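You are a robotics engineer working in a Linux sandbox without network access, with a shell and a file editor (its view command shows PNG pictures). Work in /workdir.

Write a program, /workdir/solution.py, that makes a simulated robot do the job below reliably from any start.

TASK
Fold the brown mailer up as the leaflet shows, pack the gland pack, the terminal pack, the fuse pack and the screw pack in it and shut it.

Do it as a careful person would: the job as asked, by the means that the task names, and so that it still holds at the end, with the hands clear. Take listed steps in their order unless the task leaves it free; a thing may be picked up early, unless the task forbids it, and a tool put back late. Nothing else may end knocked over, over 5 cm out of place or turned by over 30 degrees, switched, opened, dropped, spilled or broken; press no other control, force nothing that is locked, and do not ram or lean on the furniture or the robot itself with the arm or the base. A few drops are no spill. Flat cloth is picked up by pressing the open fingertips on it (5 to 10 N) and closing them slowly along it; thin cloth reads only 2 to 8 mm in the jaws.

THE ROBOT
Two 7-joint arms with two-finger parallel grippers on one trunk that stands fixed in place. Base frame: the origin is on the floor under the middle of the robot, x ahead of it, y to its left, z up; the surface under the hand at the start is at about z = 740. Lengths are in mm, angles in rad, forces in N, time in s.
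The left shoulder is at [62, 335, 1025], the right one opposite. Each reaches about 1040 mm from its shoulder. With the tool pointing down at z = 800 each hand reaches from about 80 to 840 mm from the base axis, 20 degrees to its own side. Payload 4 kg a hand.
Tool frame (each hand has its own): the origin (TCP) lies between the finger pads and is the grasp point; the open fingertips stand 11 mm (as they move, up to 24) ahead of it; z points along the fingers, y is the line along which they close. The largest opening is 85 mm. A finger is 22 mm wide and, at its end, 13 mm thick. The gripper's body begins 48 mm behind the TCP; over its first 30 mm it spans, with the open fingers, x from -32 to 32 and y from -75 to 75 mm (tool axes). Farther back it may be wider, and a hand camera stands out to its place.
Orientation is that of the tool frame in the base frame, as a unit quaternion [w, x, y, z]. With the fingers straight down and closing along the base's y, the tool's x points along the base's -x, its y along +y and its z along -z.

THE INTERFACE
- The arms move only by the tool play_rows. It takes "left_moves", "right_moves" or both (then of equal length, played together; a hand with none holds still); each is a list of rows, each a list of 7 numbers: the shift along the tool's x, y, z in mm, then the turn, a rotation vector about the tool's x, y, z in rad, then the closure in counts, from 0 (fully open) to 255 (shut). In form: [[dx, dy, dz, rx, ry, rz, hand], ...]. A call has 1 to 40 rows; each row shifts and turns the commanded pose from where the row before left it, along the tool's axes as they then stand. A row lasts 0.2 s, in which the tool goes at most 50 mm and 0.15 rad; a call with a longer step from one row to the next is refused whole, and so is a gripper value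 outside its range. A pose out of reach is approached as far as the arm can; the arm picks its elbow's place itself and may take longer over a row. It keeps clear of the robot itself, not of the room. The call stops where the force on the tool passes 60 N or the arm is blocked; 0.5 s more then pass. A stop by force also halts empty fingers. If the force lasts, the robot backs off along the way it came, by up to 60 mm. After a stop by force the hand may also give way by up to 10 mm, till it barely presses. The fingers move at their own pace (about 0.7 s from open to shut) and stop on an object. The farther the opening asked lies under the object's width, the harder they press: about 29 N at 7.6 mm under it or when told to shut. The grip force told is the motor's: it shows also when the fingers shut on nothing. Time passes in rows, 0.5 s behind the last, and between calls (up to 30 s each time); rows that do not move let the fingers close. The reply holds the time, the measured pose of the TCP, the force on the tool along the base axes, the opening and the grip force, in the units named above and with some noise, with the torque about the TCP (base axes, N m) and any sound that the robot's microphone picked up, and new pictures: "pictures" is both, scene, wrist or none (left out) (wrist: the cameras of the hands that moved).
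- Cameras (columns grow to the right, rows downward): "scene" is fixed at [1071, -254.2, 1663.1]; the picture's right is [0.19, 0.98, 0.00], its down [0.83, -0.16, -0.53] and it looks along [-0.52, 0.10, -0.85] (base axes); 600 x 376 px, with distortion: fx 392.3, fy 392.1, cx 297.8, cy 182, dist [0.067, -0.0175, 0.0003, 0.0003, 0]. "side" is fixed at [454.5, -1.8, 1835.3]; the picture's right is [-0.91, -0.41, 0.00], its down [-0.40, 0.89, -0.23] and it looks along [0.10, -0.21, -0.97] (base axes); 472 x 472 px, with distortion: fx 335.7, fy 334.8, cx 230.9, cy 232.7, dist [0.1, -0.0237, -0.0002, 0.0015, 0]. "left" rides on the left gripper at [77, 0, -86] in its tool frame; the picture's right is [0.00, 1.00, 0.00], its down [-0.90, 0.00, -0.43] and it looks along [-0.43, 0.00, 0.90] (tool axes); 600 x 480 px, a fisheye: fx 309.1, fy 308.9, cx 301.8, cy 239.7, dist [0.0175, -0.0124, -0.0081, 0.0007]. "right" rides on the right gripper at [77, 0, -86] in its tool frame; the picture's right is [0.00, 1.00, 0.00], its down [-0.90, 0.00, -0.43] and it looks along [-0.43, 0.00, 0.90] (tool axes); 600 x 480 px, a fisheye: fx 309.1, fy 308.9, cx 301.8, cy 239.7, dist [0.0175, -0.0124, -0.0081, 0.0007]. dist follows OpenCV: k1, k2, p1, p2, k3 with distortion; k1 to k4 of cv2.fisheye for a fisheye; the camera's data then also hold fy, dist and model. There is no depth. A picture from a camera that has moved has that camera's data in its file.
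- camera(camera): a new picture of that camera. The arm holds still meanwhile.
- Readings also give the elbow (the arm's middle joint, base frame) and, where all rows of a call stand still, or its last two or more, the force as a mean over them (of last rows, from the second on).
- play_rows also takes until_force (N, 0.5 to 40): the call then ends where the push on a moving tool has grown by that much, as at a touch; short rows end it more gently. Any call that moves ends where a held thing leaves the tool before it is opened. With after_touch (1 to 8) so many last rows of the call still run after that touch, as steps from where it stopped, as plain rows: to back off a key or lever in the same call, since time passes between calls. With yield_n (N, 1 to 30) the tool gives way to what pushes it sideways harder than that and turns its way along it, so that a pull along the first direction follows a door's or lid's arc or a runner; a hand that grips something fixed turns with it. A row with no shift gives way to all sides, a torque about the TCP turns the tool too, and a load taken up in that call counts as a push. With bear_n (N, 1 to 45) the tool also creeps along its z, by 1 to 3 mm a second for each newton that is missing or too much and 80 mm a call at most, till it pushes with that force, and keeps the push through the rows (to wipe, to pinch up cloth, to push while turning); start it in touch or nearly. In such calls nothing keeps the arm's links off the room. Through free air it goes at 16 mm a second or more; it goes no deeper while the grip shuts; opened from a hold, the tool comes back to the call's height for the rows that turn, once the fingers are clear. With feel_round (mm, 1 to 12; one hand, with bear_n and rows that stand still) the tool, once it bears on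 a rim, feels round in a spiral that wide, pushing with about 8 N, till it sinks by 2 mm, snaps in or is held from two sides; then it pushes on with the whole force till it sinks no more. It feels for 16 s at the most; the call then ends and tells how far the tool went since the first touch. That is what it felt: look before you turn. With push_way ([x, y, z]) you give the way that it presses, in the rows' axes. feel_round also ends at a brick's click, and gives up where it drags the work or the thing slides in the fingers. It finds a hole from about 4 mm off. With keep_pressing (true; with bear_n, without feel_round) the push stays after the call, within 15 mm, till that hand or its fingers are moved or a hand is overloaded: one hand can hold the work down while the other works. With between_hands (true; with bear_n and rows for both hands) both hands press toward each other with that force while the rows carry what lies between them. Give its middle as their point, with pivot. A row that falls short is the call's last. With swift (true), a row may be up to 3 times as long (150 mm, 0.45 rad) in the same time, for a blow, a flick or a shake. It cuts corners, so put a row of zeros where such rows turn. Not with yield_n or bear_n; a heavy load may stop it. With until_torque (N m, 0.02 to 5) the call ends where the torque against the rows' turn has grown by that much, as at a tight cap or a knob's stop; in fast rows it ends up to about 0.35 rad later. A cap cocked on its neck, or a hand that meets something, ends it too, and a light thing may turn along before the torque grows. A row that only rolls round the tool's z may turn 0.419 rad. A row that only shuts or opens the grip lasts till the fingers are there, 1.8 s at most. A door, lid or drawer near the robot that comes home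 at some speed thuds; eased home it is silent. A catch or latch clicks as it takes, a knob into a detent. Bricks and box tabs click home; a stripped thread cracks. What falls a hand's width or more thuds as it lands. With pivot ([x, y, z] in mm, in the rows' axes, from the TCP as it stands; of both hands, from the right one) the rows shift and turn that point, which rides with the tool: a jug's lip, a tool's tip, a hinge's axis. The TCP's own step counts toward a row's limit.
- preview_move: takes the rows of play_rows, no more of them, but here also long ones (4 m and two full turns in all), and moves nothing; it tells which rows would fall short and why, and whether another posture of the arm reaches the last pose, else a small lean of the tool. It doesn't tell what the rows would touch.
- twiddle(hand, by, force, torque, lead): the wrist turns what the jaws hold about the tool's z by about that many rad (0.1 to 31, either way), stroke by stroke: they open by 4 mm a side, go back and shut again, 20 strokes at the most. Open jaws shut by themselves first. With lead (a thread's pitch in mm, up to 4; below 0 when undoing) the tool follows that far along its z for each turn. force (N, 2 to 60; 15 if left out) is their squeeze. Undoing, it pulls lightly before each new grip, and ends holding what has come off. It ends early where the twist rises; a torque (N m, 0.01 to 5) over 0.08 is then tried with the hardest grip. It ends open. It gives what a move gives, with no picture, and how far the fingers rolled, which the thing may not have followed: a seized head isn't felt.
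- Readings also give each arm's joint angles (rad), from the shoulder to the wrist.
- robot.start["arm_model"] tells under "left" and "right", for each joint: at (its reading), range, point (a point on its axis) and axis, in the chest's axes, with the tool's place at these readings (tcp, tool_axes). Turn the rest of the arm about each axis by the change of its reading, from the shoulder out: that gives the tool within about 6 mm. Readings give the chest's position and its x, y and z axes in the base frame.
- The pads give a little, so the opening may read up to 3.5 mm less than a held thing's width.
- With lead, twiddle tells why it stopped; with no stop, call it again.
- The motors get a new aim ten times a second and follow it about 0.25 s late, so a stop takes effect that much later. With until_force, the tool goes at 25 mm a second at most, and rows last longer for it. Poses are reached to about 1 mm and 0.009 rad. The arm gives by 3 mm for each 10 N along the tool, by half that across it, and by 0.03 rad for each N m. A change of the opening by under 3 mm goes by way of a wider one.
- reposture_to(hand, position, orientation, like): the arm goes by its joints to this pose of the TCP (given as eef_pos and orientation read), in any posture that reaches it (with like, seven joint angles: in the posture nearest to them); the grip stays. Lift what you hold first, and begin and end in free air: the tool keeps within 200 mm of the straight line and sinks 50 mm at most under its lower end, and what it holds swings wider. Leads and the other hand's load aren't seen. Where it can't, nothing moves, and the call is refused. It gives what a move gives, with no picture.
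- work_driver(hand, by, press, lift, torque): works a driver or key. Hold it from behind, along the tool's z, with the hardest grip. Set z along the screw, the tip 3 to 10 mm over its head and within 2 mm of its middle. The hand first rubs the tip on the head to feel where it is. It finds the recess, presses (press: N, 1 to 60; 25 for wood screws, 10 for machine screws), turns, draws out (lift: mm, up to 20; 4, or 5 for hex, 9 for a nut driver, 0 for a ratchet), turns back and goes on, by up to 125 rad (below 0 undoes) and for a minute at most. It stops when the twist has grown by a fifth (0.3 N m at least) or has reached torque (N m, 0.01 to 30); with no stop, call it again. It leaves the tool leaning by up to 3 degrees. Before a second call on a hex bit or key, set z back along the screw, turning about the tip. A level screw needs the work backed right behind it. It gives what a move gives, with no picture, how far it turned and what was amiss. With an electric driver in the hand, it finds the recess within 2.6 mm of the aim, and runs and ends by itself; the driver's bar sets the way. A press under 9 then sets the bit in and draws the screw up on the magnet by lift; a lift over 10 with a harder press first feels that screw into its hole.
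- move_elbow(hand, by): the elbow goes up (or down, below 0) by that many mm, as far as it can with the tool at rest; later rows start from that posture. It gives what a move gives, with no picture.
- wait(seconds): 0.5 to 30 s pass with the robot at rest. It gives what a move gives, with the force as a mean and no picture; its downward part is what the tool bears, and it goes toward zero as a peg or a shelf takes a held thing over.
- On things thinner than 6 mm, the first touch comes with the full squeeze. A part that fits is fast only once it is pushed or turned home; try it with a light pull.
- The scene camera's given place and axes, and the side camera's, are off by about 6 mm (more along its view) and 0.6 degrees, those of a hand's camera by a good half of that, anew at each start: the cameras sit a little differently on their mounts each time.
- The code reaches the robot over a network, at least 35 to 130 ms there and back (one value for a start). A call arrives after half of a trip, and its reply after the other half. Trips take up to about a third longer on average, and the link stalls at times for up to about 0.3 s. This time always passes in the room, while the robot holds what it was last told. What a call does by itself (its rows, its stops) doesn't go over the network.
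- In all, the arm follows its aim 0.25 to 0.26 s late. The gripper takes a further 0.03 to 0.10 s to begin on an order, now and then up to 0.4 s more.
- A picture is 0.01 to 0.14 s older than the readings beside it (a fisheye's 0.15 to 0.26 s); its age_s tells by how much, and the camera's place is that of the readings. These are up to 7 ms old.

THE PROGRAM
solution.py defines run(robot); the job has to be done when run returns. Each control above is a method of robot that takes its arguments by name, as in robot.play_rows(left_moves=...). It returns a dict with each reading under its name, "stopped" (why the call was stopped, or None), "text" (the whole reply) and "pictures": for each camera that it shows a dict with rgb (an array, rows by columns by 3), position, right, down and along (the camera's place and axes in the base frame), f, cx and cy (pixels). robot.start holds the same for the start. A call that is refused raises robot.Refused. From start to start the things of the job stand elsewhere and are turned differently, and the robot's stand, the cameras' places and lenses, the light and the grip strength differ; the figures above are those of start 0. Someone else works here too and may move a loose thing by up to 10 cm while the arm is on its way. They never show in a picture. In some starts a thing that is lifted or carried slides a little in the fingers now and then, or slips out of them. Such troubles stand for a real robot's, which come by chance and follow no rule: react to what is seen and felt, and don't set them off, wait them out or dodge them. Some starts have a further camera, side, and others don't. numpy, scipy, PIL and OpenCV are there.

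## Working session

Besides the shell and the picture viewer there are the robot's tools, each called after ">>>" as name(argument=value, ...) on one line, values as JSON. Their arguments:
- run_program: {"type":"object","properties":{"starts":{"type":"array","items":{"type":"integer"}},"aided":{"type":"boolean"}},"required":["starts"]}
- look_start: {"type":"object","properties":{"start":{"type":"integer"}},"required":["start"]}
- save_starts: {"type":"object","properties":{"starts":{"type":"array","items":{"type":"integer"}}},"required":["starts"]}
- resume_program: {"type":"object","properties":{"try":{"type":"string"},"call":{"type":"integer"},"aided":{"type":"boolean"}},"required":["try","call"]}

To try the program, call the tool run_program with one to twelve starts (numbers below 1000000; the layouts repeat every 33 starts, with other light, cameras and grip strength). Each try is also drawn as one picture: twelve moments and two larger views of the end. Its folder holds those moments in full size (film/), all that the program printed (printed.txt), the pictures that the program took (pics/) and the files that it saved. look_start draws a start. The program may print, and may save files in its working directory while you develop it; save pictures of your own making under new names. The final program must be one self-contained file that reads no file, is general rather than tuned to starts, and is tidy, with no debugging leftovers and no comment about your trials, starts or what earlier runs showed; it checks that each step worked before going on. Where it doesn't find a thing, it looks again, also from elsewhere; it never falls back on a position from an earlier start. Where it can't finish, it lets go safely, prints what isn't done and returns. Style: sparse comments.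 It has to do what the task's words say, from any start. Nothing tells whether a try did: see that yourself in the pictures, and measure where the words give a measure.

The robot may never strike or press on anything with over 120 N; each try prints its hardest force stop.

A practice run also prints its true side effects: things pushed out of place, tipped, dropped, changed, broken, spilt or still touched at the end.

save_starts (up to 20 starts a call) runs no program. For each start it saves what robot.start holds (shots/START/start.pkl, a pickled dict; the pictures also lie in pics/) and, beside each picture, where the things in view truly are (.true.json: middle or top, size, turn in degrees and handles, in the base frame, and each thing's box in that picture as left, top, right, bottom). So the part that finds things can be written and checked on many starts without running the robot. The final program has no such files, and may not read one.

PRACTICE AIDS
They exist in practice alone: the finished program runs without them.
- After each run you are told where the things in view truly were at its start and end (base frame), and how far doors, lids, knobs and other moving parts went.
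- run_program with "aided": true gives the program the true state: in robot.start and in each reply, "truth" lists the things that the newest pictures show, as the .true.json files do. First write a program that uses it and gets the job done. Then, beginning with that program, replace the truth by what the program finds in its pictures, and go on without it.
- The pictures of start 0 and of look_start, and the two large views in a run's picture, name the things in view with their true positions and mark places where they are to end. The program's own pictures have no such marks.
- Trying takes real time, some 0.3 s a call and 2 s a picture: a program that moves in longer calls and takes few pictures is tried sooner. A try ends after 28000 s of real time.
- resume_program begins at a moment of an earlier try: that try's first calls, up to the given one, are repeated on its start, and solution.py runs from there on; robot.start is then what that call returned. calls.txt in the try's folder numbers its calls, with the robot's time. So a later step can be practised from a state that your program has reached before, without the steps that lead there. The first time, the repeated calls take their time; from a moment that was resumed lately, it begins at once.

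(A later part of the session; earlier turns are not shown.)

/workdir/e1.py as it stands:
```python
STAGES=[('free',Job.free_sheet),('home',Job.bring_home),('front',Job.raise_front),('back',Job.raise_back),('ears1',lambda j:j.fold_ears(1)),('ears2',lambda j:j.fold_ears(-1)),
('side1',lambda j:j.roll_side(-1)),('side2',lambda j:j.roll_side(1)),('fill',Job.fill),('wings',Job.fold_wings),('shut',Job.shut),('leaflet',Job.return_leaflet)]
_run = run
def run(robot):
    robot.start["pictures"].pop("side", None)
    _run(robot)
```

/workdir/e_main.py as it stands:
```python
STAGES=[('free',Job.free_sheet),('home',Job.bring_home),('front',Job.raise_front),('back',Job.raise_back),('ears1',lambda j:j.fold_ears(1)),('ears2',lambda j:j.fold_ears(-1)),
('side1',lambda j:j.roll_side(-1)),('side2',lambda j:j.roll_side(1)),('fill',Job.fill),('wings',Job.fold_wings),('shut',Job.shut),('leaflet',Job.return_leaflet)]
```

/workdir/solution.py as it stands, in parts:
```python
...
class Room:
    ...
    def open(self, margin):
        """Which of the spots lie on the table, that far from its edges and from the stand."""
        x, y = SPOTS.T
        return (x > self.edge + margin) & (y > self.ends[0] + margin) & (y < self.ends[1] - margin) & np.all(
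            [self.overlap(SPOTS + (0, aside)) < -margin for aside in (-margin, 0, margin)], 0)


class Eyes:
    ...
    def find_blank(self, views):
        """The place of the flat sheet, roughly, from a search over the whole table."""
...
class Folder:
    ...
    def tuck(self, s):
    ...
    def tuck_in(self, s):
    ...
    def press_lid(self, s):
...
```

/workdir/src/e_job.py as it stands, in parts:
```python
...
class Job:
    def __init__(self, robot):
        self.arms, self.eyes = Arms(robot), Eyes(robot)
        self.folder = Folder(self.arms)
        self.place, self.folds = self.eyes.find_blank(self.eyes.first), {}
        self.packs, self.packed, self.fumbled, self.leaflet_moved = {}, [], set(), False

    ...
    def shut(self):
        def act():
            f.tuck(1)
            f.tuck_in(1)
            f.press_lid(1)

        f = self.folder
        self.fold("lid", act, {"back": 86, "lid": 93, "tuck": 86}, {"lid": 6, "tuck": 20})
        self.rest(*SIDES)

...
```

```bash
cd /workdir; cp e_main.py e1.py; python3 - <<'EOF'
p='src/e_job.py'; s=open(p).read()
s=s.replace('''            f.tuck(1)
            f.tuck_in(1)
            f.press_lid(1)
''','''            if self.seen["lid"] < 80:
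                f.tuck(1)
                f.tuck_in(1)
            f.press_lid(1)
''').replace('{"lid": 6, "tuck": 20}','{"lid": 8, "tuck": 20}')
s=s.replace("        self.place, self.folds = self.eyes.find_blank(self.eyes.first), {}\n","        self.place, self.folds, self.seen = self.eyes.find_blank(self.eyes.first), {}, {}\n")
open(p,'w').write(s)
EOF
python3 mkfinal.py; python3 -c "import solution"; cp solution.py final_101.py; diff final_099.py solution.py; sed -n 520,800p solution.py
```

```text
1453 lines
330,331d329
<         first = np.argmax(clear[:, abs(YS) < 500].mean(1) > 0.25)
<         self.edge, self.ends = XS[first], YS[clear[first:first + 60].mean(0) > 0.4][[0, -1]]
334a333,335
>         first = np.cumsum(clear[:90, abs(YS) < 500].mean(1) - 0.5).argmin() + 1
>         across = np.cumsum(clear[first:first + 60].mean(0) - 0.4)
>         self.edge, self.ends = XS[first], (YS[across[YS < 0].argmin() + 1], YS[across.argmax()])
929c930
<         self.place, self.folds = self.eyes.find_blank(self.eyes.first), {}
---
>         self.place, self.folds, self.seen = self.eyes.find_blank(self.eyes.first), {}, {}
1063,1064c1064,1065
<             place, misfit = self.eyes.fit_pack(view, pack, near, PACKS[pack])
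<             if score < 0.15 or misfit > (0.45 if pack in self.fumbled else 0.35):
---
>             place, misfit = self.eyes.fit_pack(view, pack, near, PACKS[pack]) if score > 0.15 else (None, 1)
>             if misfit > (0.45 if pack in self.fumbled else 0.35):
1378,1379c1379,1381
<             f.tuck(1)
<             f.tuck_in(1)
---
>             if self.seen["lid"] < 80:
>                 f.tuck(1)
>                 f.tuck_in(1)
1383c1385
<         self.fold("lid", act, {"back": 86, "lid": 93, "tuck": 86}, {"lid": 6, "tuck": 20})
---
>         self.fold("lid", act, {"back": 86, "lid": 93, "tuck": 86}, {"lid": 8, "tuck": 20})
1395,1396c1397,1398
<     def carry_leaflet(self, goal):
<         """Slides the leaflet along between two fingers, one at each of its sides."""
---
>     def carry_leaflet(self):
>         """Slides the leaflet back between two fingers, one at each of its sides."""
1404,1405c1406,1412
<         through(*[(place, -8, 0) for place in np.linspace(self.leaflet, goal, 5)], step=10, hold=1, until_force=12)
<         through((goal, 25, 0), (goal, 25, 110), step=15)
---
>         through(*[(place, -8, 0) for place in np.linspace(self.leaflet, self.leaflet_home, 5)], step=10, hold=1, until_force=12)
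>         through((self.leaflet_home, 25, 0), (self.leaflet_home, 25, 110), step=15)
> 
>     def leaflet_back(self):
>         self.leaflet = self.eyes.find_leaflet(self.overview([85]), self.room.stand)
>         off = self.leaflet_home - self.leaflet
>         return np.hypot(*off[:2]) < 20 and abs(off[2]) < 8
1410,1413c1417,1418
<         for _ in range(6):
<             self.leaflet = self.eyes.find_leaflet(self.overview([85]), self.room.stand)
<             off = self.leaflet_home - self.leaflet
<             if np.hypot(*off[:2]) < 20 and abs(off[2]) < 8:
---
>         for tries_left in range(9, -1, -1):
>             if self.leaflet_back():
1416,1420c1421,1424
<             if all(np.linalg.norm(p - 310 * R[:, 2] - SHOULDER[h]) < 738 for h, (p, R, _) in ends.items()):
<                 self.attempt(self.carry_leaflet, self.leaflet_home)
<             elif abs(self.leaflet[2]) > 6:
<                 self.attempt(self.square_leaflet)
<         raise Trouble("the leaflet isn't where it stood")
---
>             reached = all(np.linalg.norm(p - 310 * R[:, 2] - SHOULDER[h]) < 738 for h, (p, R, _) in ends.items())
>             if not tries_left or not reached and abs(self.leaflet[2]) < 6:
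>                 raise Trouble("the leaflet isn't where it stood")
>             self.attempt(self.carry_leaflet if reached else self.square_leaflet)
        self.arms.move({HAND[s]: [pose + (SHUT,)] for s, pose in poses.items()}, hold=4)
        if not all(1.4 < self.arms.opening(HAND[s]) < 5.5 for s in poses):
            raise Trouble("the fingers missed the card")

    def press(self, side, u, v, force, **how):
        self.go(side, self.pose(side, (u, v, 8), **how))
        self.go(side, self.pose(side, (u, v, 3), push=(0, 0, -force), **how), step=8, hold=2)

    def unpress(self, side, u, v, height, **how):
        self.go(side, self.pose(side, (u, v, 5), **how), self.pose(side, (u, v, height), **how))

    def front_wall(self, top):
        s, toe, u = 1, (-11, 0, TIP), 28
        hold = dict(lean=28, of=(0, 6.3, TIP))

        def edge(a, u, drop, force=0, lean=0):
            c, n = cs(a)
            return self.pose(s, (u, -64 - 63.2 * c - 1.5 * n, 1.5 + 63.2 * n - 1.5 * c - drop), lean=lean, of=toe,
                             push=(0, force * c, force * (0.25 * c - n) * (a > 0)))

        def face(a, u, lean):
            c, n = cs(a)
            return self.pose(s, (u, -64 - 48 * c - 1.5 * n, 1.5 + 48 * n - 1.5 * c), lean=lean, of=toe)

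        self.arms.move({HAND[-s]: [self.pose(-s, (25, 32, 40), **hold) + (SHUT,)],
                        HAND[s]: [self.pose(s, (u, -135, 40), of=toe) + (SHUT,)]})
        self.press(-s, 25, 32, 35, **hold)
        self.go(s, self.pose(s, (u, -132, 6), of=toe), self.pose(s, (u, -131, -1), of=toe), step=20)
        self.go(s, edge(0, u, 1.5, 14), step=4)
        self.go(s, *[edge(a, u, 1.5, 14) for a in (3, 6, 9, 13, 17, 21, 25, 29)])
        self.go(s, edge(27, u, 1.5, 2), self.pose(s, (u, -133, 24), of=toe), self.pose(s, (u, -131, 0), of=toe), step=20)
        self.go(s, edge(0, u, 1.5, 12), step=4)
        self.go(s, *[edge(a, u, d, f) for a, d, f in ((9, 7, 12), (15, 7, 12), (21, 7, 12), (28, 7, 12), (35, 7, 12), (42, 7, 11), (48, 10, 7), (55, 12, 4))])
        self.go(s, edge(62, 40, 12, 3), edge(70, 55, 12, 3), edge(80, 70, 12, 3), face(90, 75, 0), *[face(a, 75, min(12, (a - 90) / 3)) for a in range(100, top + 1, 10)], hold=2)
        self.arms.wait(5)
        self.go(s, *[face(a, 75, 12) for a in range(top - 15, 60, -15)], self.pose(s, (75, -110, 90), lean=12, of=toe))
        self.unpress(-s, 25, 32, 110, **hold)

    def hold_flap(self, side):
        how = dict(az=OUT, lean=20, of=(11, 0, OPEN_TIP))
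        self.go(side, self.pose(side, (215, 0, 100), **how) + (OPEN,))
        self.press(side, 215, 0, 32, **how)

    def free_flap(self, side):
        self.unpress(side, 215, 0, 100, az=OUT, lean=20, of=(11, 0, OPEN_TIP))

    def back_wall(self, top):
        s, toe, u = 1, (11, 0, TIP), -40

        def edge(a, force, back=0, up=0):
            """The finger's side takes the tuck flap's edge, which overhangs the table, 20 mm from its tip."""
            c, n = cs(a)
            return self.pose(s, (u, 64 + 244 * c + 1.5 * n + back, 244 * n + up), lean=np.interp(a, (15, 45), (16, 0)), toward=BACK,
                             of=(11, 0, TIP - 20), push=(0, -force * c, -force * n))

        def face(a, r=215):
            c, n = cs(a)
            return self.pose(s, (u, 64 + r * c + 1.5 * n, 1.5 + r * n - 1.5 * c), of=toe)

        room = np.clip((self.centre + rz(self.yaw) @ (u, 308, 0))[0] - SHELF - 23, 8, 14)
        self.hold_flap(-s)
        self.go(s, self.pose(s, (150, 200, 270), of=toe) + (SHUT,), edge(0, 0, room, 120), edge(0, 0, room, 24))
        self.go(s, edge(0, 0, 5), edge(0, 3), step=6)
        self.go(s, *[edge(a, 3) for a in range(3, 16, 3)])
        self.go(s, *[edge(a, 3) for a in range(20, 46, 5)])
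        self.go(s, *[edge(a, 0) for a in range(50, 81, 6)], face(90))
        self.go(s, *[face(a) for a in range(96, 133, 6)], face(134, 170), face(131, 110), face(127, 60), face(127, 48), *[face(a, 48) for a in range(135, top + 1, 5)], hold=2)
        self.arms.wait(15)
        self.go(s, face(140, 48), face(125, 48), face(124, 110), face(124, 215), *[face(a) for a in range(116, 89, -8)], edge(80, 0), edge(70, 0), self.pose(s, (210, 170, 215)))
        self.free_flap(-s)

    def lean_back(self, s):
        """Pushes the upright lid back, so that its wings are out of the hand's way."""
        def at(v):
            return self.pose(s, (50, v, 222), az=OUT, lean=15) + (SHUT,)

        self.go(s, at(-25))
        self.go(s, at(68), step=12, hold=3)
        self.go(s, at(0), self.pose(s, (215, 0, 180), az=OUT, lean=25))

    def at_ear(self, s, end, a, z=None, out=0):
        """The fingertip low on an ear's outer face, with the hand leaned away from it."""
        c, n = cs(a)
        az, tilt = FRONT, 26 * np.array([n, end * c])
        z = z or np.interp(a, (10, 40), (15, 24 if end < 0 else 16))
        if end > 0:
            az = np.interp(a, (0, 80), (OUT, FRONT))
            tilt = tilt * 0.65 + [np.interp(a, (-30, 30, 120), (48, 33, 0)), np.interp(a, (20, 70, 150), (0, -12, 0))]
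        else:
            tilt[1] = np.clip(tilt[1], -12, 6)
        off = 1.5 + 10 * np.abs(cs(az + end * a)).sum()
        point = 100 + (45 + out) * c + off * n, end * (64.5 - (45 + out) * n + off * c), z
        return self.pose(s, point, az=az, lean=np.hypot(*tilt), toward=np.degrees(np.arctan2(tilt[1], tilt[0])))

    def ears(self, s, top):
        def fold(end, first):
            self.go(s, *[self.at_ear(s, end, a) for a in range(first, top + 1, 10)])
            self.arms.wait(6)

        self.go(s, self.pose(s, (215, 130, 130), az=OUT, lean=35) + (SHUT,), self.pose(s, (170, 120, 40), az=OUT, lean=35))
        fold(1, -30)
        self.go(s, self.at_ear(s, 1, 145), self.at_ear(s, 1, 130), self.at_ear(s, 1, 125, out=35), self.at_ear(s, 1, 125, 85, out=35))
        self.go(s, self.pose(s, (150, -40, 90), lean=15), self.at_ear(s, -1, -40, 80))
        fold(-1, -40)
        self.go(s, *[self.at_ear(s, -1, a) for a in range(top - 15, 70, -15)], self.at_ear(s, -1, 80, 90))

    def behind_wing(self, s, u, v, z=135):
        return self.pose(s, (u, v, z), az=OUT, lean=45) + (SHUT,)

    def prop_back(self, s):
        """Pushes the back wall upright by the lid's wing."""
        self.go(s, self.behind_wing(s, 190, 0, 120), self.behind_wing(s, 190, 145), self.behind_wing(s, 136, 145))
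        self.go(s, self.behind_wing(s, 136, 79), step=12, hold=3)
        self.go(s, self.behind_wing(s, 136, 105), self.behind_wing(s, 200, 105), step=20)

    def on_front(self, s, z=32, force=0):
        """Astride the front wall, which then leans out by three degrees."""
        return self.pose(s, (42, -62.5 - 1.5 - 0.052 * z, z), az=OUT, lean=20.2, toward=-8.5, push=(0, 0, -force))

    def hold_front(self, s):
        self.go(s, self.on_front(s, 95) + (counts(45),))
        self.go(s, self.on_front(s), step=25)
        self.pinch({s: self.on_front(s)})
        self.go(s, self.on_front(s, force=12), step=3)

    def free_front(self, s):
        self.go(s, self.on_front(s))
        self.go(s, self.on_front(s) + (counts(35),), hold=2)
        self.go(s, self.on_front(s, 95), self.pose(s, (190, -50, 130), az=OUT, lean=15))

    def drag(self, s, y):
        """Slides the mailer sideways by its front wall."""
        self.go(s, self.on_front(s, 110) + (counts(45),))
        self.go(s, self.on_front(s, 42), step=25)
        self.pinch({s: self.on_front(s, 42)})
        self.centre[1] = y
        self.go(s, self.on_front(s, 42), step=12, hold=1)
        self.go(s, self.on_front(s, 42) + (counts(35),), hold=2)
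        self.go(s, self.on_front(s, 110))

    def astride(self, s, u, z, width, lean=0, v=0, force=0):
        """The inner fingertip at u, the outer one beyond the side wall."""
        return self.pose(s, (u, v, z), lean=lean, toward=FRONT, of=(0, width / 2, tip(width)), push=(0, 0, -force)) + (counts(width),)

    def tipped(self, s, deg):
        """The hand on the front wall, with the mailer tipped about the foot of this hand's side wall."""
        (p, R), Q = self.on_front(s), rz(self.yaw)
        turn, pivot = rot(s * Q[:, 1], deg), self.centre + s * 103.2 * Q[:, 0]
        return pivot + turn @ (p - pivot), turn @ R

    def side_wall(self, s):
        gap = 54

        def under(a, back=0):
            """The fingers' side touches the flap's edge, 20 mm from their tip."""
            c, n = cs(a)
            az, width = np.interp(a, (54, 86), (OUT, FRONT)), np.interp(a, (78, 94), (0, gap))
            off = np.abs(cs(az)) @ (11, 11) + width / 2
            lean, overlap = np.interp(a, (14, 54), (45, 0)), np.interp(a, (54, 94), (20, 26))
            p, R = self.pose(s, (104.7 + 130 * c + off * cs(lean)[0] + back, 0, 130 * n - off * cs(lean)[1]), az=az, lean=lean, of=(0, 0, tip(width) - overlap))
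            return p, R, counts(width)

        def over(b):
            c, n = cs(b)
            r = np.interp(b, (10, 90), (39, 36))
            return self.astride(s, 103.2 - r * n + 7 * c, 65 + r * c + 1.5 * n, gap)

        self.go(s, self.pose(s, (290, 0, 80), az=OUT, lean=45) + (SHUT,), under(14, 22))
        self.go(-s, self.tipped(-s, 4), self.tipped(-s, 8), turn=0.04)
        self.go(s, under(14), step=20)
        self.go(-s, self.tipped(-s, 4), self.on_front(-s), self.on_front(-s, force=12), turn=0.04)
        self.go(s, *[under(a) for a in range(18, 55, 4)])
        self.go(s, *[under(a) for a in range(58, 95, 4)])
        self.go(s, *[over(b) for b in range(15, 46, 10)])
        self.go(s, *[over(b) for b in range(60, 91, 15)])

    def lock_side(self, s):
        self.go(s, *[self.astride(s, *at) for at in ((60, 60, 54), (64, 50, 50), (69, 40, 44), (71, 28, 39), (71, 18, 38), (71, 9, 38))], step=8, until_force=12)
        self.go(s, *[self.astride(s, *at) for at in ((77, 9, 30), (83, 10, 23), (88, 11, 17), (92, 12, 12), (94, 13, 8))], hold=2)
        self.go(s, self.astride(s, 95.7, 13, 9)[:2] + (SHUT,), hold=2)
        if not 6 < self.arms.opening(HAND[s]) < 16:
            raise Trouble("the inner wall didn't come down")
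        self.go(s, self.astride(s, 95.7, 12, 9, force=14)[:2] + (SHUT,), step=3, hold=1)
        self.go(s, self.astride(s, 89, 8, 22), hold=3)
        self.go(s, self.astride(s, 89, 85, 22))

    def seat_side(self, s, clicks):
        """Presses on the wall's top till both tabs have clicked home."""
        for v in (0, 30, -30):
            self.go(s, self.pose(s, (99, v, 100)) + (SHUT,), hold=2)
            self.go(s, self.pose(s, (99, v, 71)), step=8)
            self.go(s, self.pose(s, (99, v, 66), push=(0, 0, -32)), step=4, hold=2)
            self.go(s, self.pose(s, (99, v, 100)))
            if self.arms.clicks >= clicks + 2:
                return

    def flatten_side(self, s):
        """Lays a side wall that has sprung half open flat again."""
        self.go(s, self.pose(s, (50, 0, 140)) + (SHUT,), self.pose(s, (50, 0, 68)))
        self.go(s, *[self.pose(s, (u, 0, z)) for u, z in ((115, 68), (160, 55), (195, 28), (212, 4))], step=15, hold=12)
        self.go(s, self.pose(s, (212, 0, 110)))

    def on_wing(self, s, fold, shut, back=0, shift=(0, 0, 0), upright=0):
        """Holds a wing by its upper edge, folded by an angle, with the lid swung forward by another."""
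        turn = rot([1, 0, 0], shut) @ rz(-fold)
        R = rot([1, 0, 0], -upright) @ turn @ tool(OUT)
        p = np.array([92, 66, 64.3]) + turn @ (44, 0, 78) + shift - (TIP + back) * R[:, 2]
        Q, mirror = rz(self.yaw), np.diag([s, 1.0, 1])
        return self.centre + Q @ mirror @ p, Q @ mirror @ R @ np.diag([1.0, s, 1])

    def both(self, path, **options):
        self.arms.move({HAND[s]: path(s) for s in (1, -1)}, **options)

    def wings(self):
        self.both(lambda s: [self.on_wing(s, 0, 0, 70) + (counts(45),)])
        self.both(lambda s: [self.on_wing(s, 0, 0)], step=25)
        self.pinch({s: self.on_wing(s, 0, 0) for s in SIDES})
        self.centre[:2] = 470, 0
        self.both(lambda s: [self.on_wing(s, 0, 0)], step=12)
        self.both(lambda s: [self.on_wing(s, a, 0) for a in range(7, 96, 8)], hold=1)
        self.both(lambda s: [self.on_wing(s, 95, a) for a in np.linspace(0, SWING, 9)[1:]] + [self.on_wing(s, 88, SWING)])

    def free_wing(self, s):
        self.go(s, self.on_wing(s, 88, SWING) + (counts(14),), hold=3)
        self.go(s, self.on_wing(s, 88, SWING, shift=(0, -40, 6), upright=11), step=15)
        self.go(s, self.on_wing(s, 88, SWING, shift=(100, -40, 25), upright=25))

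    def on_lid(self, s, shut, off=0):
        c, n = cs(shut)
        return self.pose(s, (55, 66 - 105 * n + (1.5 + off) * c, 64.3 + 105 * c + (1.5 + off) * n), lean=12, of=(11, 0, TIP)) + (SHUT,)

    def on_side(self, s, z=66, force=0):
        return self.pose(s, (99.5, 0, z), az=OUT, lean=25, of=(-11, 0, OPEN_TIP), push=(0, 0, -force)) + (OPEN,)

    def lower_lid(self, s):
        self.free_wing(s)
        self.go(s, self.pose(s, (190, 30, 185), lean=12) + (SHUT,), self.on_lid(s, SWING, 40), self.on_lid(s, SWING, 8))
        self.go(s, self.on_lid(s, SWING, -2), step=5, hold=1)
        self.free_wing(-s)
        self.go(-s, self.pose(-s, (190, 0, 110), az=OUT, lean=25) + (OPEN,), self.on_side(-s, 85), self.on_side(-s, 70))
        self.go(-s, self.on_side(-s, force=36), step=5, hold=1)
        self.go(s, *[self.on_lid(s, a) for a in range(SWING + 6, 90, 6)], hold=1)
        self.go(s, *[self.on_lid(s, a) for a in range(82, 30, -8)], self.on_lid(s, 34, 30))

    def at_tuck(self, s, v, z, push=None, lean=12):
        return self.pose(s, (-20, v, z), lean=lean, toward=FRONT, of=(-11, 0, TIP), push=push)

    def tuck(self, s):
        def face(shut, fold, force=0, r=45):
            (c, n), (c2, n2) = cs(shut), cs(shut + fold)
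            off = np.interp(shut + fold, (45, 102), (11, 1.5))
            return self.at_tuck(s, 66 - 124.7 * n - r * n2 + off * c2, 64.3 + 124.7 * c + r * c2 + off * n2, (0, -force * c2, -force * n2))

        def edge(v, z, force=4.5, overlap=14, lean=12):
            return self.at_tuck(s, v - 1.5 + np.tan(np.radians(lean)) * overlap, z - overlap, (0, force, 0), lean)

        self.go(s, self.at_tuck(s, 0, 225) + (SHUT,), face(40, 0))
        self.go(s, *[face(a, 0) for a in range(45, 88, 7)])
        self.go(s, *[face(87, a, 4) for a in (12, 24, 34, 42, 50)], step=8)
        self.go(s, face(87, 50, 3, 57), edge(-97, 29, 3, 6), edge(-97, 29), step=6)
        self.go(s, edge(-90, 42), edge(-82, 62), edge(-77, 88), step=7)
        self.go(s, edge(-55, 88, lean=17), edge(-28, 86, 3.5, lean=22), step=7)
        self.arms.wait(3)
        self.go(s, edge(-38, 91, 2, lean=17), edge(-55, 92, 1, lean=13), edge(-75, 92, 0, lean=10), edge(-100, 97, 0, lean=5), step=9)

    def tuck_in(self, s):
        def at(v, z, lean=25, force=0):
            return self.pose(s, (-20, v, z), az=OUT, lean=lean, toward=FRONT, of=(0, 25, tip(50)), push=(0, force, 0)) + (counts(50),)

        self.go(s, self.at_tuck(s, -100, 150, lean=0), self.at_tuck(s, -45, 180, lean=0), at(-66, 172, 0), at(-68, 145, 17))
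        self.go(s, at(-62, 122), step=14)
        self.go(s, at(-43, 102, force=2), step=6)
        self.go(s, at(-47, 88, force=2), at(-51, 74, force=2), step=5)
        self.go(s, at(-54, 71, 8, 2), turn=0.06, hold=1)
        self.go(s, at(-66, 72, 8), at(-66, 130, 0), step=12)

    def press_lid(self, s):
        def at(v, z, force=0):
            return self.pose(s, (-10, v, z), az=OUT, push=(0, 0, -force)) + (SHUT,)

        self.go(s, at(-40, 130), hold=2)
```

```bash
cd /workdir && cmp solution.py final_101.py && wc -l solution.py
```

```text
1452 solution.py
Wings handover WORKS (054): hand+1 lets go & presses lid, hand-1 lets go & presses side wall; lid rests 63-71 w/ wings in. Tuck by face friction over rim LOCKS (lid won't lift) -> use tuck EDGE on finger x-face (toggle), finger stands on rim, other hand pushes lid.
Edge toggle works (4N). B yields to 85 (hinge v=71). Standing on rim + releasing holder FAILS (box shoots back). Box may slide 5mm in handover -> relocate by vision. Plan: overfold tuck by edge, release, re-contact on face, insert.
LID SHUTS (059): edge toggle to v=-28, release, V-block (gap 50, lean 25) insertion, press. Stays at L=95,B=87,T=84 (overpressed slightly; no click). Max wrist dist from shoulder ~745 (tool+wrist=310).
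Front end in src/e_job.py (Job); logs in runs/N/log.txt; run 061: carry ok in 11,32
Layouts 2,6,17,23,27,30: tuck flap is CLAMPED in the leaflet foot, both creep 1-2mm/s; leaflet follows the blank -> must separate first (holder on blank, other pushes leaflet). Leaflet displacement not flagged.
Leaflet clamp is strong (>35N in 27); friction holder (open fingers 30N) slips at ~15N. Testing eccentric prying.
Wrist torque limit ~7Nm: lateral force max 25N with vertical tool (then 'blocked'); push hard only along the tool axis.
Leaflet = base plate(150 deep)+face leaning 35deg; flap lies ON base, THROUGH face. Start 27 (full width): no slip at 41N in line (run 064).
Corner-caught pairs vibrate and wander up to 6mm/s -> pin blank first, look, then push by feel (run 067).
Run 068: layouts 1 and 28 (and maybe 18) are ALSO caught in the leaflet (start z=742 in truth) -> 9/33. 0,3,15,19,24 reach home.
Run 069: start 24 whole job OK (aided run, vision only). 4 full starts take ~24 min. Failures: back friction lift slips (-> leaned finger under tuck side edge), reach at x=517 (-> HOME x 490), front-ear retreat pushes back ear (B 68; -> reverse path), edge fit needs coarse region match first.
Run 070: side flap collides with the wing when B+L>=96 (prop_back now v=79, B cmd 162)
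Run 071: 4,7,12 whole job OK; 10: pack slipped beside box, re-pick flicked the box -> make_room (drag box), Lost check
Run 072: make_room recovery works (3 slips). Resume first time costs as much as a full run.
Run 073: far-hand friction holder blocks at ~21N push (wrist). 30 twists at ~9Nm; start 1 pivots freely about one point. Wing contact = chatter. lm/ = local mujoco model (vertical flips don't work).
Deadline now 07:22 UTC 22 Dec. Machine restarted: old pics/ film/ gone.
```

>>> run_program(starts=[1024,1025,1026,1027,1028,1029,1030,1031,1032,1033,1034,1035])

```text
start 1024: the program ran to its end; ended at 302 s after 199 calls; force stops 0; side effects: none; picture: runs/101_start1024/film.png
truly, at the start (base frame, mm): brown mailer middle [579.0, -134.0, 742.0], turned 13.0 degrees; gland pack middle [462.0, 239.0, 751.0], turned 145.0 degrees; brown mailer inside top [578.0, -130.0, 743.0], turned 13.0 degrees; terminal pack middle [451.0, -379.0, 750.0], turned -73.0 degrees; fuse pack middle [423.0, 353.0, 749.0], turned -137.0 degrees; screw pack middle [493.0, -502.0, 749.0], turned 114.0 degrees; brown mailer tuck flap middle [515.0, 138.0, 741.0], turned to 0.0 degrees (shut 90.0, open 0.0); brown mailer lid middle [536.0, 50.0, 742.0], turned to -0.1 degrees (shut 90.0, open 0.0); brown mailer right lid wing middle [648.0, 78.0, 742.0], turned to 0.2 degrees (shut 90.0, open 0.0); brown mailer left front ear middle [476.0, -255.0, 742.0], turned to -0.2 degrees (shut 90.0, open 0.0); brown mailer left lid wing middle [423.0, 25.0, 742.0], turned to 0.1 degrees (shut 90.0, open 0.0); brown mailer front wall middle [601.0, -227.0, 742.0], turned to -0.3 degrees (shut 90.0, open 0.0); brown mailer back wall middle [557.0, -41.0, 741.0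], turned to 0.3 degrees (shut 90.0, open 0.0); brown mailer right back ear middle [683.0, -13.0, 742.0], turned to 0.5 degrees (shut 90.0, open 0.0); brown mailer left outer wall middle [448.0, -165.0, 742.0], turned to -0.0 degrees (shut 90.0, open 0.0); brown mailer left back ear middle [432.0, -72.0, 742.0], turned to 0.1 degrees (shut 90.0, open 0.0)
truly, at the end (base frame, mm): brown mailer middle [728.0, -145.0, 742.0], turned 2.0 degrees; gland pack middle [462.0, 239.0, 751.0], turned 145.0 degrees; brown mailer inside top [728.0, -141.0, 743.0], turned 2.0 degrees; terminal pack middle [451.0, -379.0, 750.0], turned -73.0 degrees; fuse pack middle [423.0, 353.0, 749.0], turned -137.0 degrees; screw pack middle [493.0, -502.0, 749.0], turned 114.0 degrees; brown mailer left front ear middle [602.0, -242.0, 742.0], turned to 0.1 degrees (shut 90.0, open 0.0); brown mailer left lid wing middle [607.0, 43.0, 742.0], turned to 0.5 degrees (shut 90.0, open 0.0); brown mailer left wall top middle [558.0, -149.0, 742.0], turned to -0.5 degrees (shut 90.0, open 0.0); brown mailer left outer wall middle [593.0, -148.0, 742.0], turned to 0.1 degrees (shut 90.0, open 0.0); brown mailer left inner wall middle [524.0, -150.0, 742.0], turned to 0.5 degrees (shut 90.0, open 0.0); brown mailer tuck flap middle [720.0, 135.0, 742.0], turned to 0.1 degrees (shut 90.0, open 0.0); brown mailer left back ear middle [596.0, -54.0, 742.0], turned to 0.3 degrees (shut 90.0, open 0.0); brown mailer front wall middle [730.0, -240.0, 742.0], turned to 0.1 degrees (shut 90.0, open 0.0); brown mailer lid middle [722.0, 45.0, 742.0], turned to 0.1 degrees (shut 90.0, open 0.0); brown mailer back wall middle [725.0, -49.0, 742.0], turned to -0.1 degrees (shut 90.0, open 0.0)
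truly, parts that move: brown mailer tuck flap turns from 90 (shut) to 0 (open) degrees: 0 at the start, 0 to 0.1 on the way, 0.1 at the end; brown mailer lid turns from 90 (shut) to 0 (open) degrees: -0.1 at the start, -0.1 to 0.1 on the way, 0.1 at the end; brown mailer right lid wing turns from 90 (shut) to 0 (open) degrees: 0.2 at the start, 0.2 to 0.6 on the way, 0.5 at the end; brown mailer left front ear turns from 90 (shut) to 0 (open) degrees: -0.2 at the start, -0.7 to 1 on the way, 0.1 at the end; brown mailer left lid wing turns from 90 (shut) to 0 (open) degrees: 0.1 at the start, 0.1 to 0.6 on the way, 0.5 at the end; brown mailer front wall turns from 90 (shut) to 0 (open) degrees: -0.3 at the start, -0.4 to 0.1 on the way, 0.1 at the end; brown mailer back wall turns from 90 (shut) to 0 (open) degrees: 0.3 at the start, -0.1 to 0.8 on the way, -0.1 at the end; brown mailer right back ear turns from 90 (shut) to 0 (open) degrees: 0.5 at the start, -0.7 to 0.7 on the way, 0 at the end
Stopped: the sheet is stuck fast under the leaflet. Not done: free the sheet, lay the sheet before the robot, raise the front wall, raise the back wall, fold the left ears in, fold the right ears in, lock the right side wall, lock the left side wall, put the packs in, fold the wings, shut the lid, leave the leaflet where it stood.

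start 1025: the program ran to its end; ended at 881 s after 472 calls; force stops 0; side effects: none; picture: runs/101_start1025/film.png
truly, at the start (base frame, mm): brown mailer middle [541.0, -36.0, 743.0], turned -50.0 degrees; gland pack middle [467.0, 319.0, 751.0], turned 54.0 degrees; brown mailer inside top [544.0, -34.0, 744.0], turned -50.0 degrees; terminal pack middle [358.0, -182.0, 750.0], turned 171.0 degrees; fuse pack middle [311.0, 215.0, 749.0], turned 128.0 degrees; screw pack middle [524.0, -334.0, 749.0], turned 159.0 degrees; brown mailer right front ear middle [552.0, -195.0, 744.0], turned to -0.2 degrees (shut 90.0, open 0.0); brown mailer left back ear middle [530.0, 123.0, 741.0], turned to 1.0 degrees (shut 90.0, open 0.0); brown mailer left lid wing middle [612.0, 175.0, 742.0], turned to 0.7 degrees (shut 90.0, open 0.0); brown mailer left inner wall middle [409.0, 120.0, 742.0], turned to 0.0 degrees (shut 90.0, open 0.0); brown mailer left wall top middle [432.0, 93.0, 741.0], turned to 0.1 degrees (shut 90.0, open 0.0); brown mailer front wall middle [468.0, -98.0, 743.0], turned to 0.1 degrees (shut 90.0, open 0.0); brown mailer left outer wall middle [454.0, 67.0, 741.0], turned to 0.8 degrees (shut 90.0, open 0.0); brown mailer right outer wall middle [628.0, -139.0, 744.0], turned to -0.6 degrees (shut 90.0, open 0.0); brown mailer right wall top middle [651.0, -166.0, 744.0], turned to -0.3 degrees (shut 90.0, open 0.0); brown mailer right inner wall middle [673.0, -192.0, 744.0], turned to -0.1 degrees (shut 90.0, open 0.0)
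truly, at the end (base frame, mm): brown mailer left wall top middle [468.0, -99.0, 804.0], turned to 90.9 degrees (shut 90.0, open 0.0); brown mailer right wall top middle [472.0, 101.0, 804.0], turned to 91.0 degrees (shut 90.0, open 0.0); brown mailer left lid wing middle [465.0, -92.0, 781.0], turned to 88.5 degrees (shut 90.0, open 0.0); brown mailer right lid wing middle [468.0, 93.0, 781.0], turned to 89.0 degrees (shut 90.0, open 0.0); brown mailer left outer wall middle [468.0, -103.0, 773.0], turned to 89.6 degrees (shut 90.0, open 0.0); brown mailer right outer wall middle [472.0, 104.0, 773.0], turned to 89.6 degrees (shut 90.0, open 0.0); brown mailer left inner wall middle [468.0, -96.0, 773.0], turned to 89.0 degrees (shut 90.0, open 0.0); brown mailer right inner wall middle [472.0, 97.0, 773.0], turned to 88.4 degrees (shut 90.0, open 0.0); brown mailer lid middle [466.0, 1.0, 804.0], turned to 92.6 degrees (shut 90.0, open 0.0); brown mailer tuck flap middle [529.0, 0.0, 776.0], turned to 86.8 degrees (shut 90.0, open 0.0); brown mailer front wall middle [533.0, 0.0, 773.0], turned to 91.2 degrees (shut 90.0, open 0.0); brown mailer back wall middle [405.0, 2.0, 773.0], turned to 87.4 degrees (shut 90.0, open 0.0)
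truly, parts that move: brown mailer right front ear turns from 90 (shut) to 0 (open) degrees: -0.2 at the start, -27.9 to 160.1 on the way, 89.6 at the end; brown mailer left back ear turns from 90 (shut) to 0 (open) degrees: 1 at the start, -37.8 to 159.1 on the way, 90 at the end; brown mailer left lid wing turns from 90 (shut) to 0 (open) degrees: 0.7 at the start, -0.2 to 94.3 on the way, 88.5 at the end; brown mailer left inner wall turns from 90 (shut) to 0 (open) degrees: 0 at the start, 0 to 109.6 on the way, 89 at the end; brown mailer left wall top turns from 90 (shut) to 0 (open) degrees: 0.1 at the start, -0.4 to 98.4 on the way, 90.9 at the end; brown mailer front wall turns from 90 (shut) to 0 (open) degrees: 0.1 at the start, -0.1 to 147 on the way, 91.2 at the end; brown mailer left outer wall turns from 90 (shut) to 0 (open) degrees: 0.8 at the start, -0.1 to 90.5 on the way, 89.6 at the end; brown mailer right outer wall turns from 90 (shut) to 0 (open) degrees: -0.6 at the start, -0.9 to 90.5 on the way, 89.6 at the end
Stopped: the left hand fell short by 2 mm and 34 degrees. Not done: leave the leaflet where it stood.

start 1026: the program ran to its end; ended at 660 s after 367 calls; force stops 0; side effects: none; picture: runs/101_start1026/film.png
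truly, at the start (base frame, mm): brown mailer middle [646.0, 28.0, 741.0], turned 69.0 degrees; gland pack middle [510.0, 339.0, 751.0], turned -74.0 degrees; brown mailer inside top [643.0, 29.0, 743.0], turned 69.0 degrees; terminal pack middle [452.0, -148.0, 750.0], turned 82.0 degrees; fuse pack middle [432.0, 310.0, 749.0], turned -66.0 degrees; screw pack middle [481.0, -269.0, 749.0], turned 9.0 degrees; brown mailer right lid wing middle [511.0, 205.0, 741.0], turned to 0.0 degrees (shut 90.0, open 0.0); brown mailer left inner wall middle [572.0, -162.0, 741.0], turned to 0.0 degrees (shut 90.0, open 0.0); brown mailer left wall top middle [585.0, -130.0, 741.0], turned to 0.0 degrees (shut 90.0, open 0.0); brown mailer right back ear middle [606.0, 182.0, 741.0], turned to 0.0 degrees (shut 90.0, open 0.0); brown mailer left back ear middle [512.0, -57.0, 741.0], turned to 0.0 degrees (shut 90.0, open 0.0); brown mailer left outer wall middle [597.0, -98.0, 741.0], turned to 0.0 degrees (shut 90.0, open 0.0); brown mailer lid middle [470.0, 97.0, 741.0], turned to 0.0 degrees (shut 90.0, open 0.0); brown mailer tuck flap middle [386.0, 130.0, 741.0], turned to -0.0 degrees (shut 90.0, open 0.0); brown mailer back wall middle [557.0, 63.0, 741.0], turned to -0.0 degrees (shut 90.0, open 0.0); brown mailer left lid wing middle [427.0, -10.0, 741.0], turned to 0.0 degrees (shut 90.0, open 0.0)
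truly, at the end (base frame, mm): brown mailer middle [468.0, 2.0, 741.0], turned 91.0 degrees; brown mailer right wall top middle [466.0, 102.0, 804.0], turned to 91.9 degrees (shut 90.0, open 0.0); brown mailer left wall top middle [470.0, -98.0, 804.0], turned to 92.7 degrees (shut 90.0, open 0.0); brown mailer right outer wall middle [466.0, 106.0, 773.0], turned to 89.6 degrees (shut 90.0, open 0.0); brown mailer left outer wall middle [470.0, -101.0, 773.0], turned to 89.6 degrees (shut 90.0, open 0.0); brown mailer right lid wing middle [463.0, 95.0, 781.0], turned to 88.9 degrees (shut 90.0, open 0.0); brown mailer right inner wall middle [466.0, 99.0, 773.0], turned to 87.4 degrees (shut 90.0, open 0.0); brown mailer left lid wing middle [466.0, -90.0, 781.0], turned to 88.9 degrees (shut 90.0, open 0.0); brown mailer right front ear middle [501.0, 103.0, 771.0], turned to 89.6 degrees (shut 90.0, open 0.0); brown mailer left inner wall middle [470.0, -94.0, 773.0], turned to 86.7 degrees (shut 90.0, open 0.0); brown mailer lid middle [463.0, 2.0, 805.0], turned to 92.6 degrees (shut 90.0, open 0.0); brown mailer back wall middle [402.0, 1.0, 773.0], turned to 87.2 degrees (shut 90.0, open 0.0); brown mailer tuck flap middle [527.0, 3.0, 777.0], turned to 86.8 degrees (shut 90.0, open 0.0); brown mailer front wall middle [532.0, 3.0, 773.0], turned to 90.6 degrees (shut 90.0, open 0.0)
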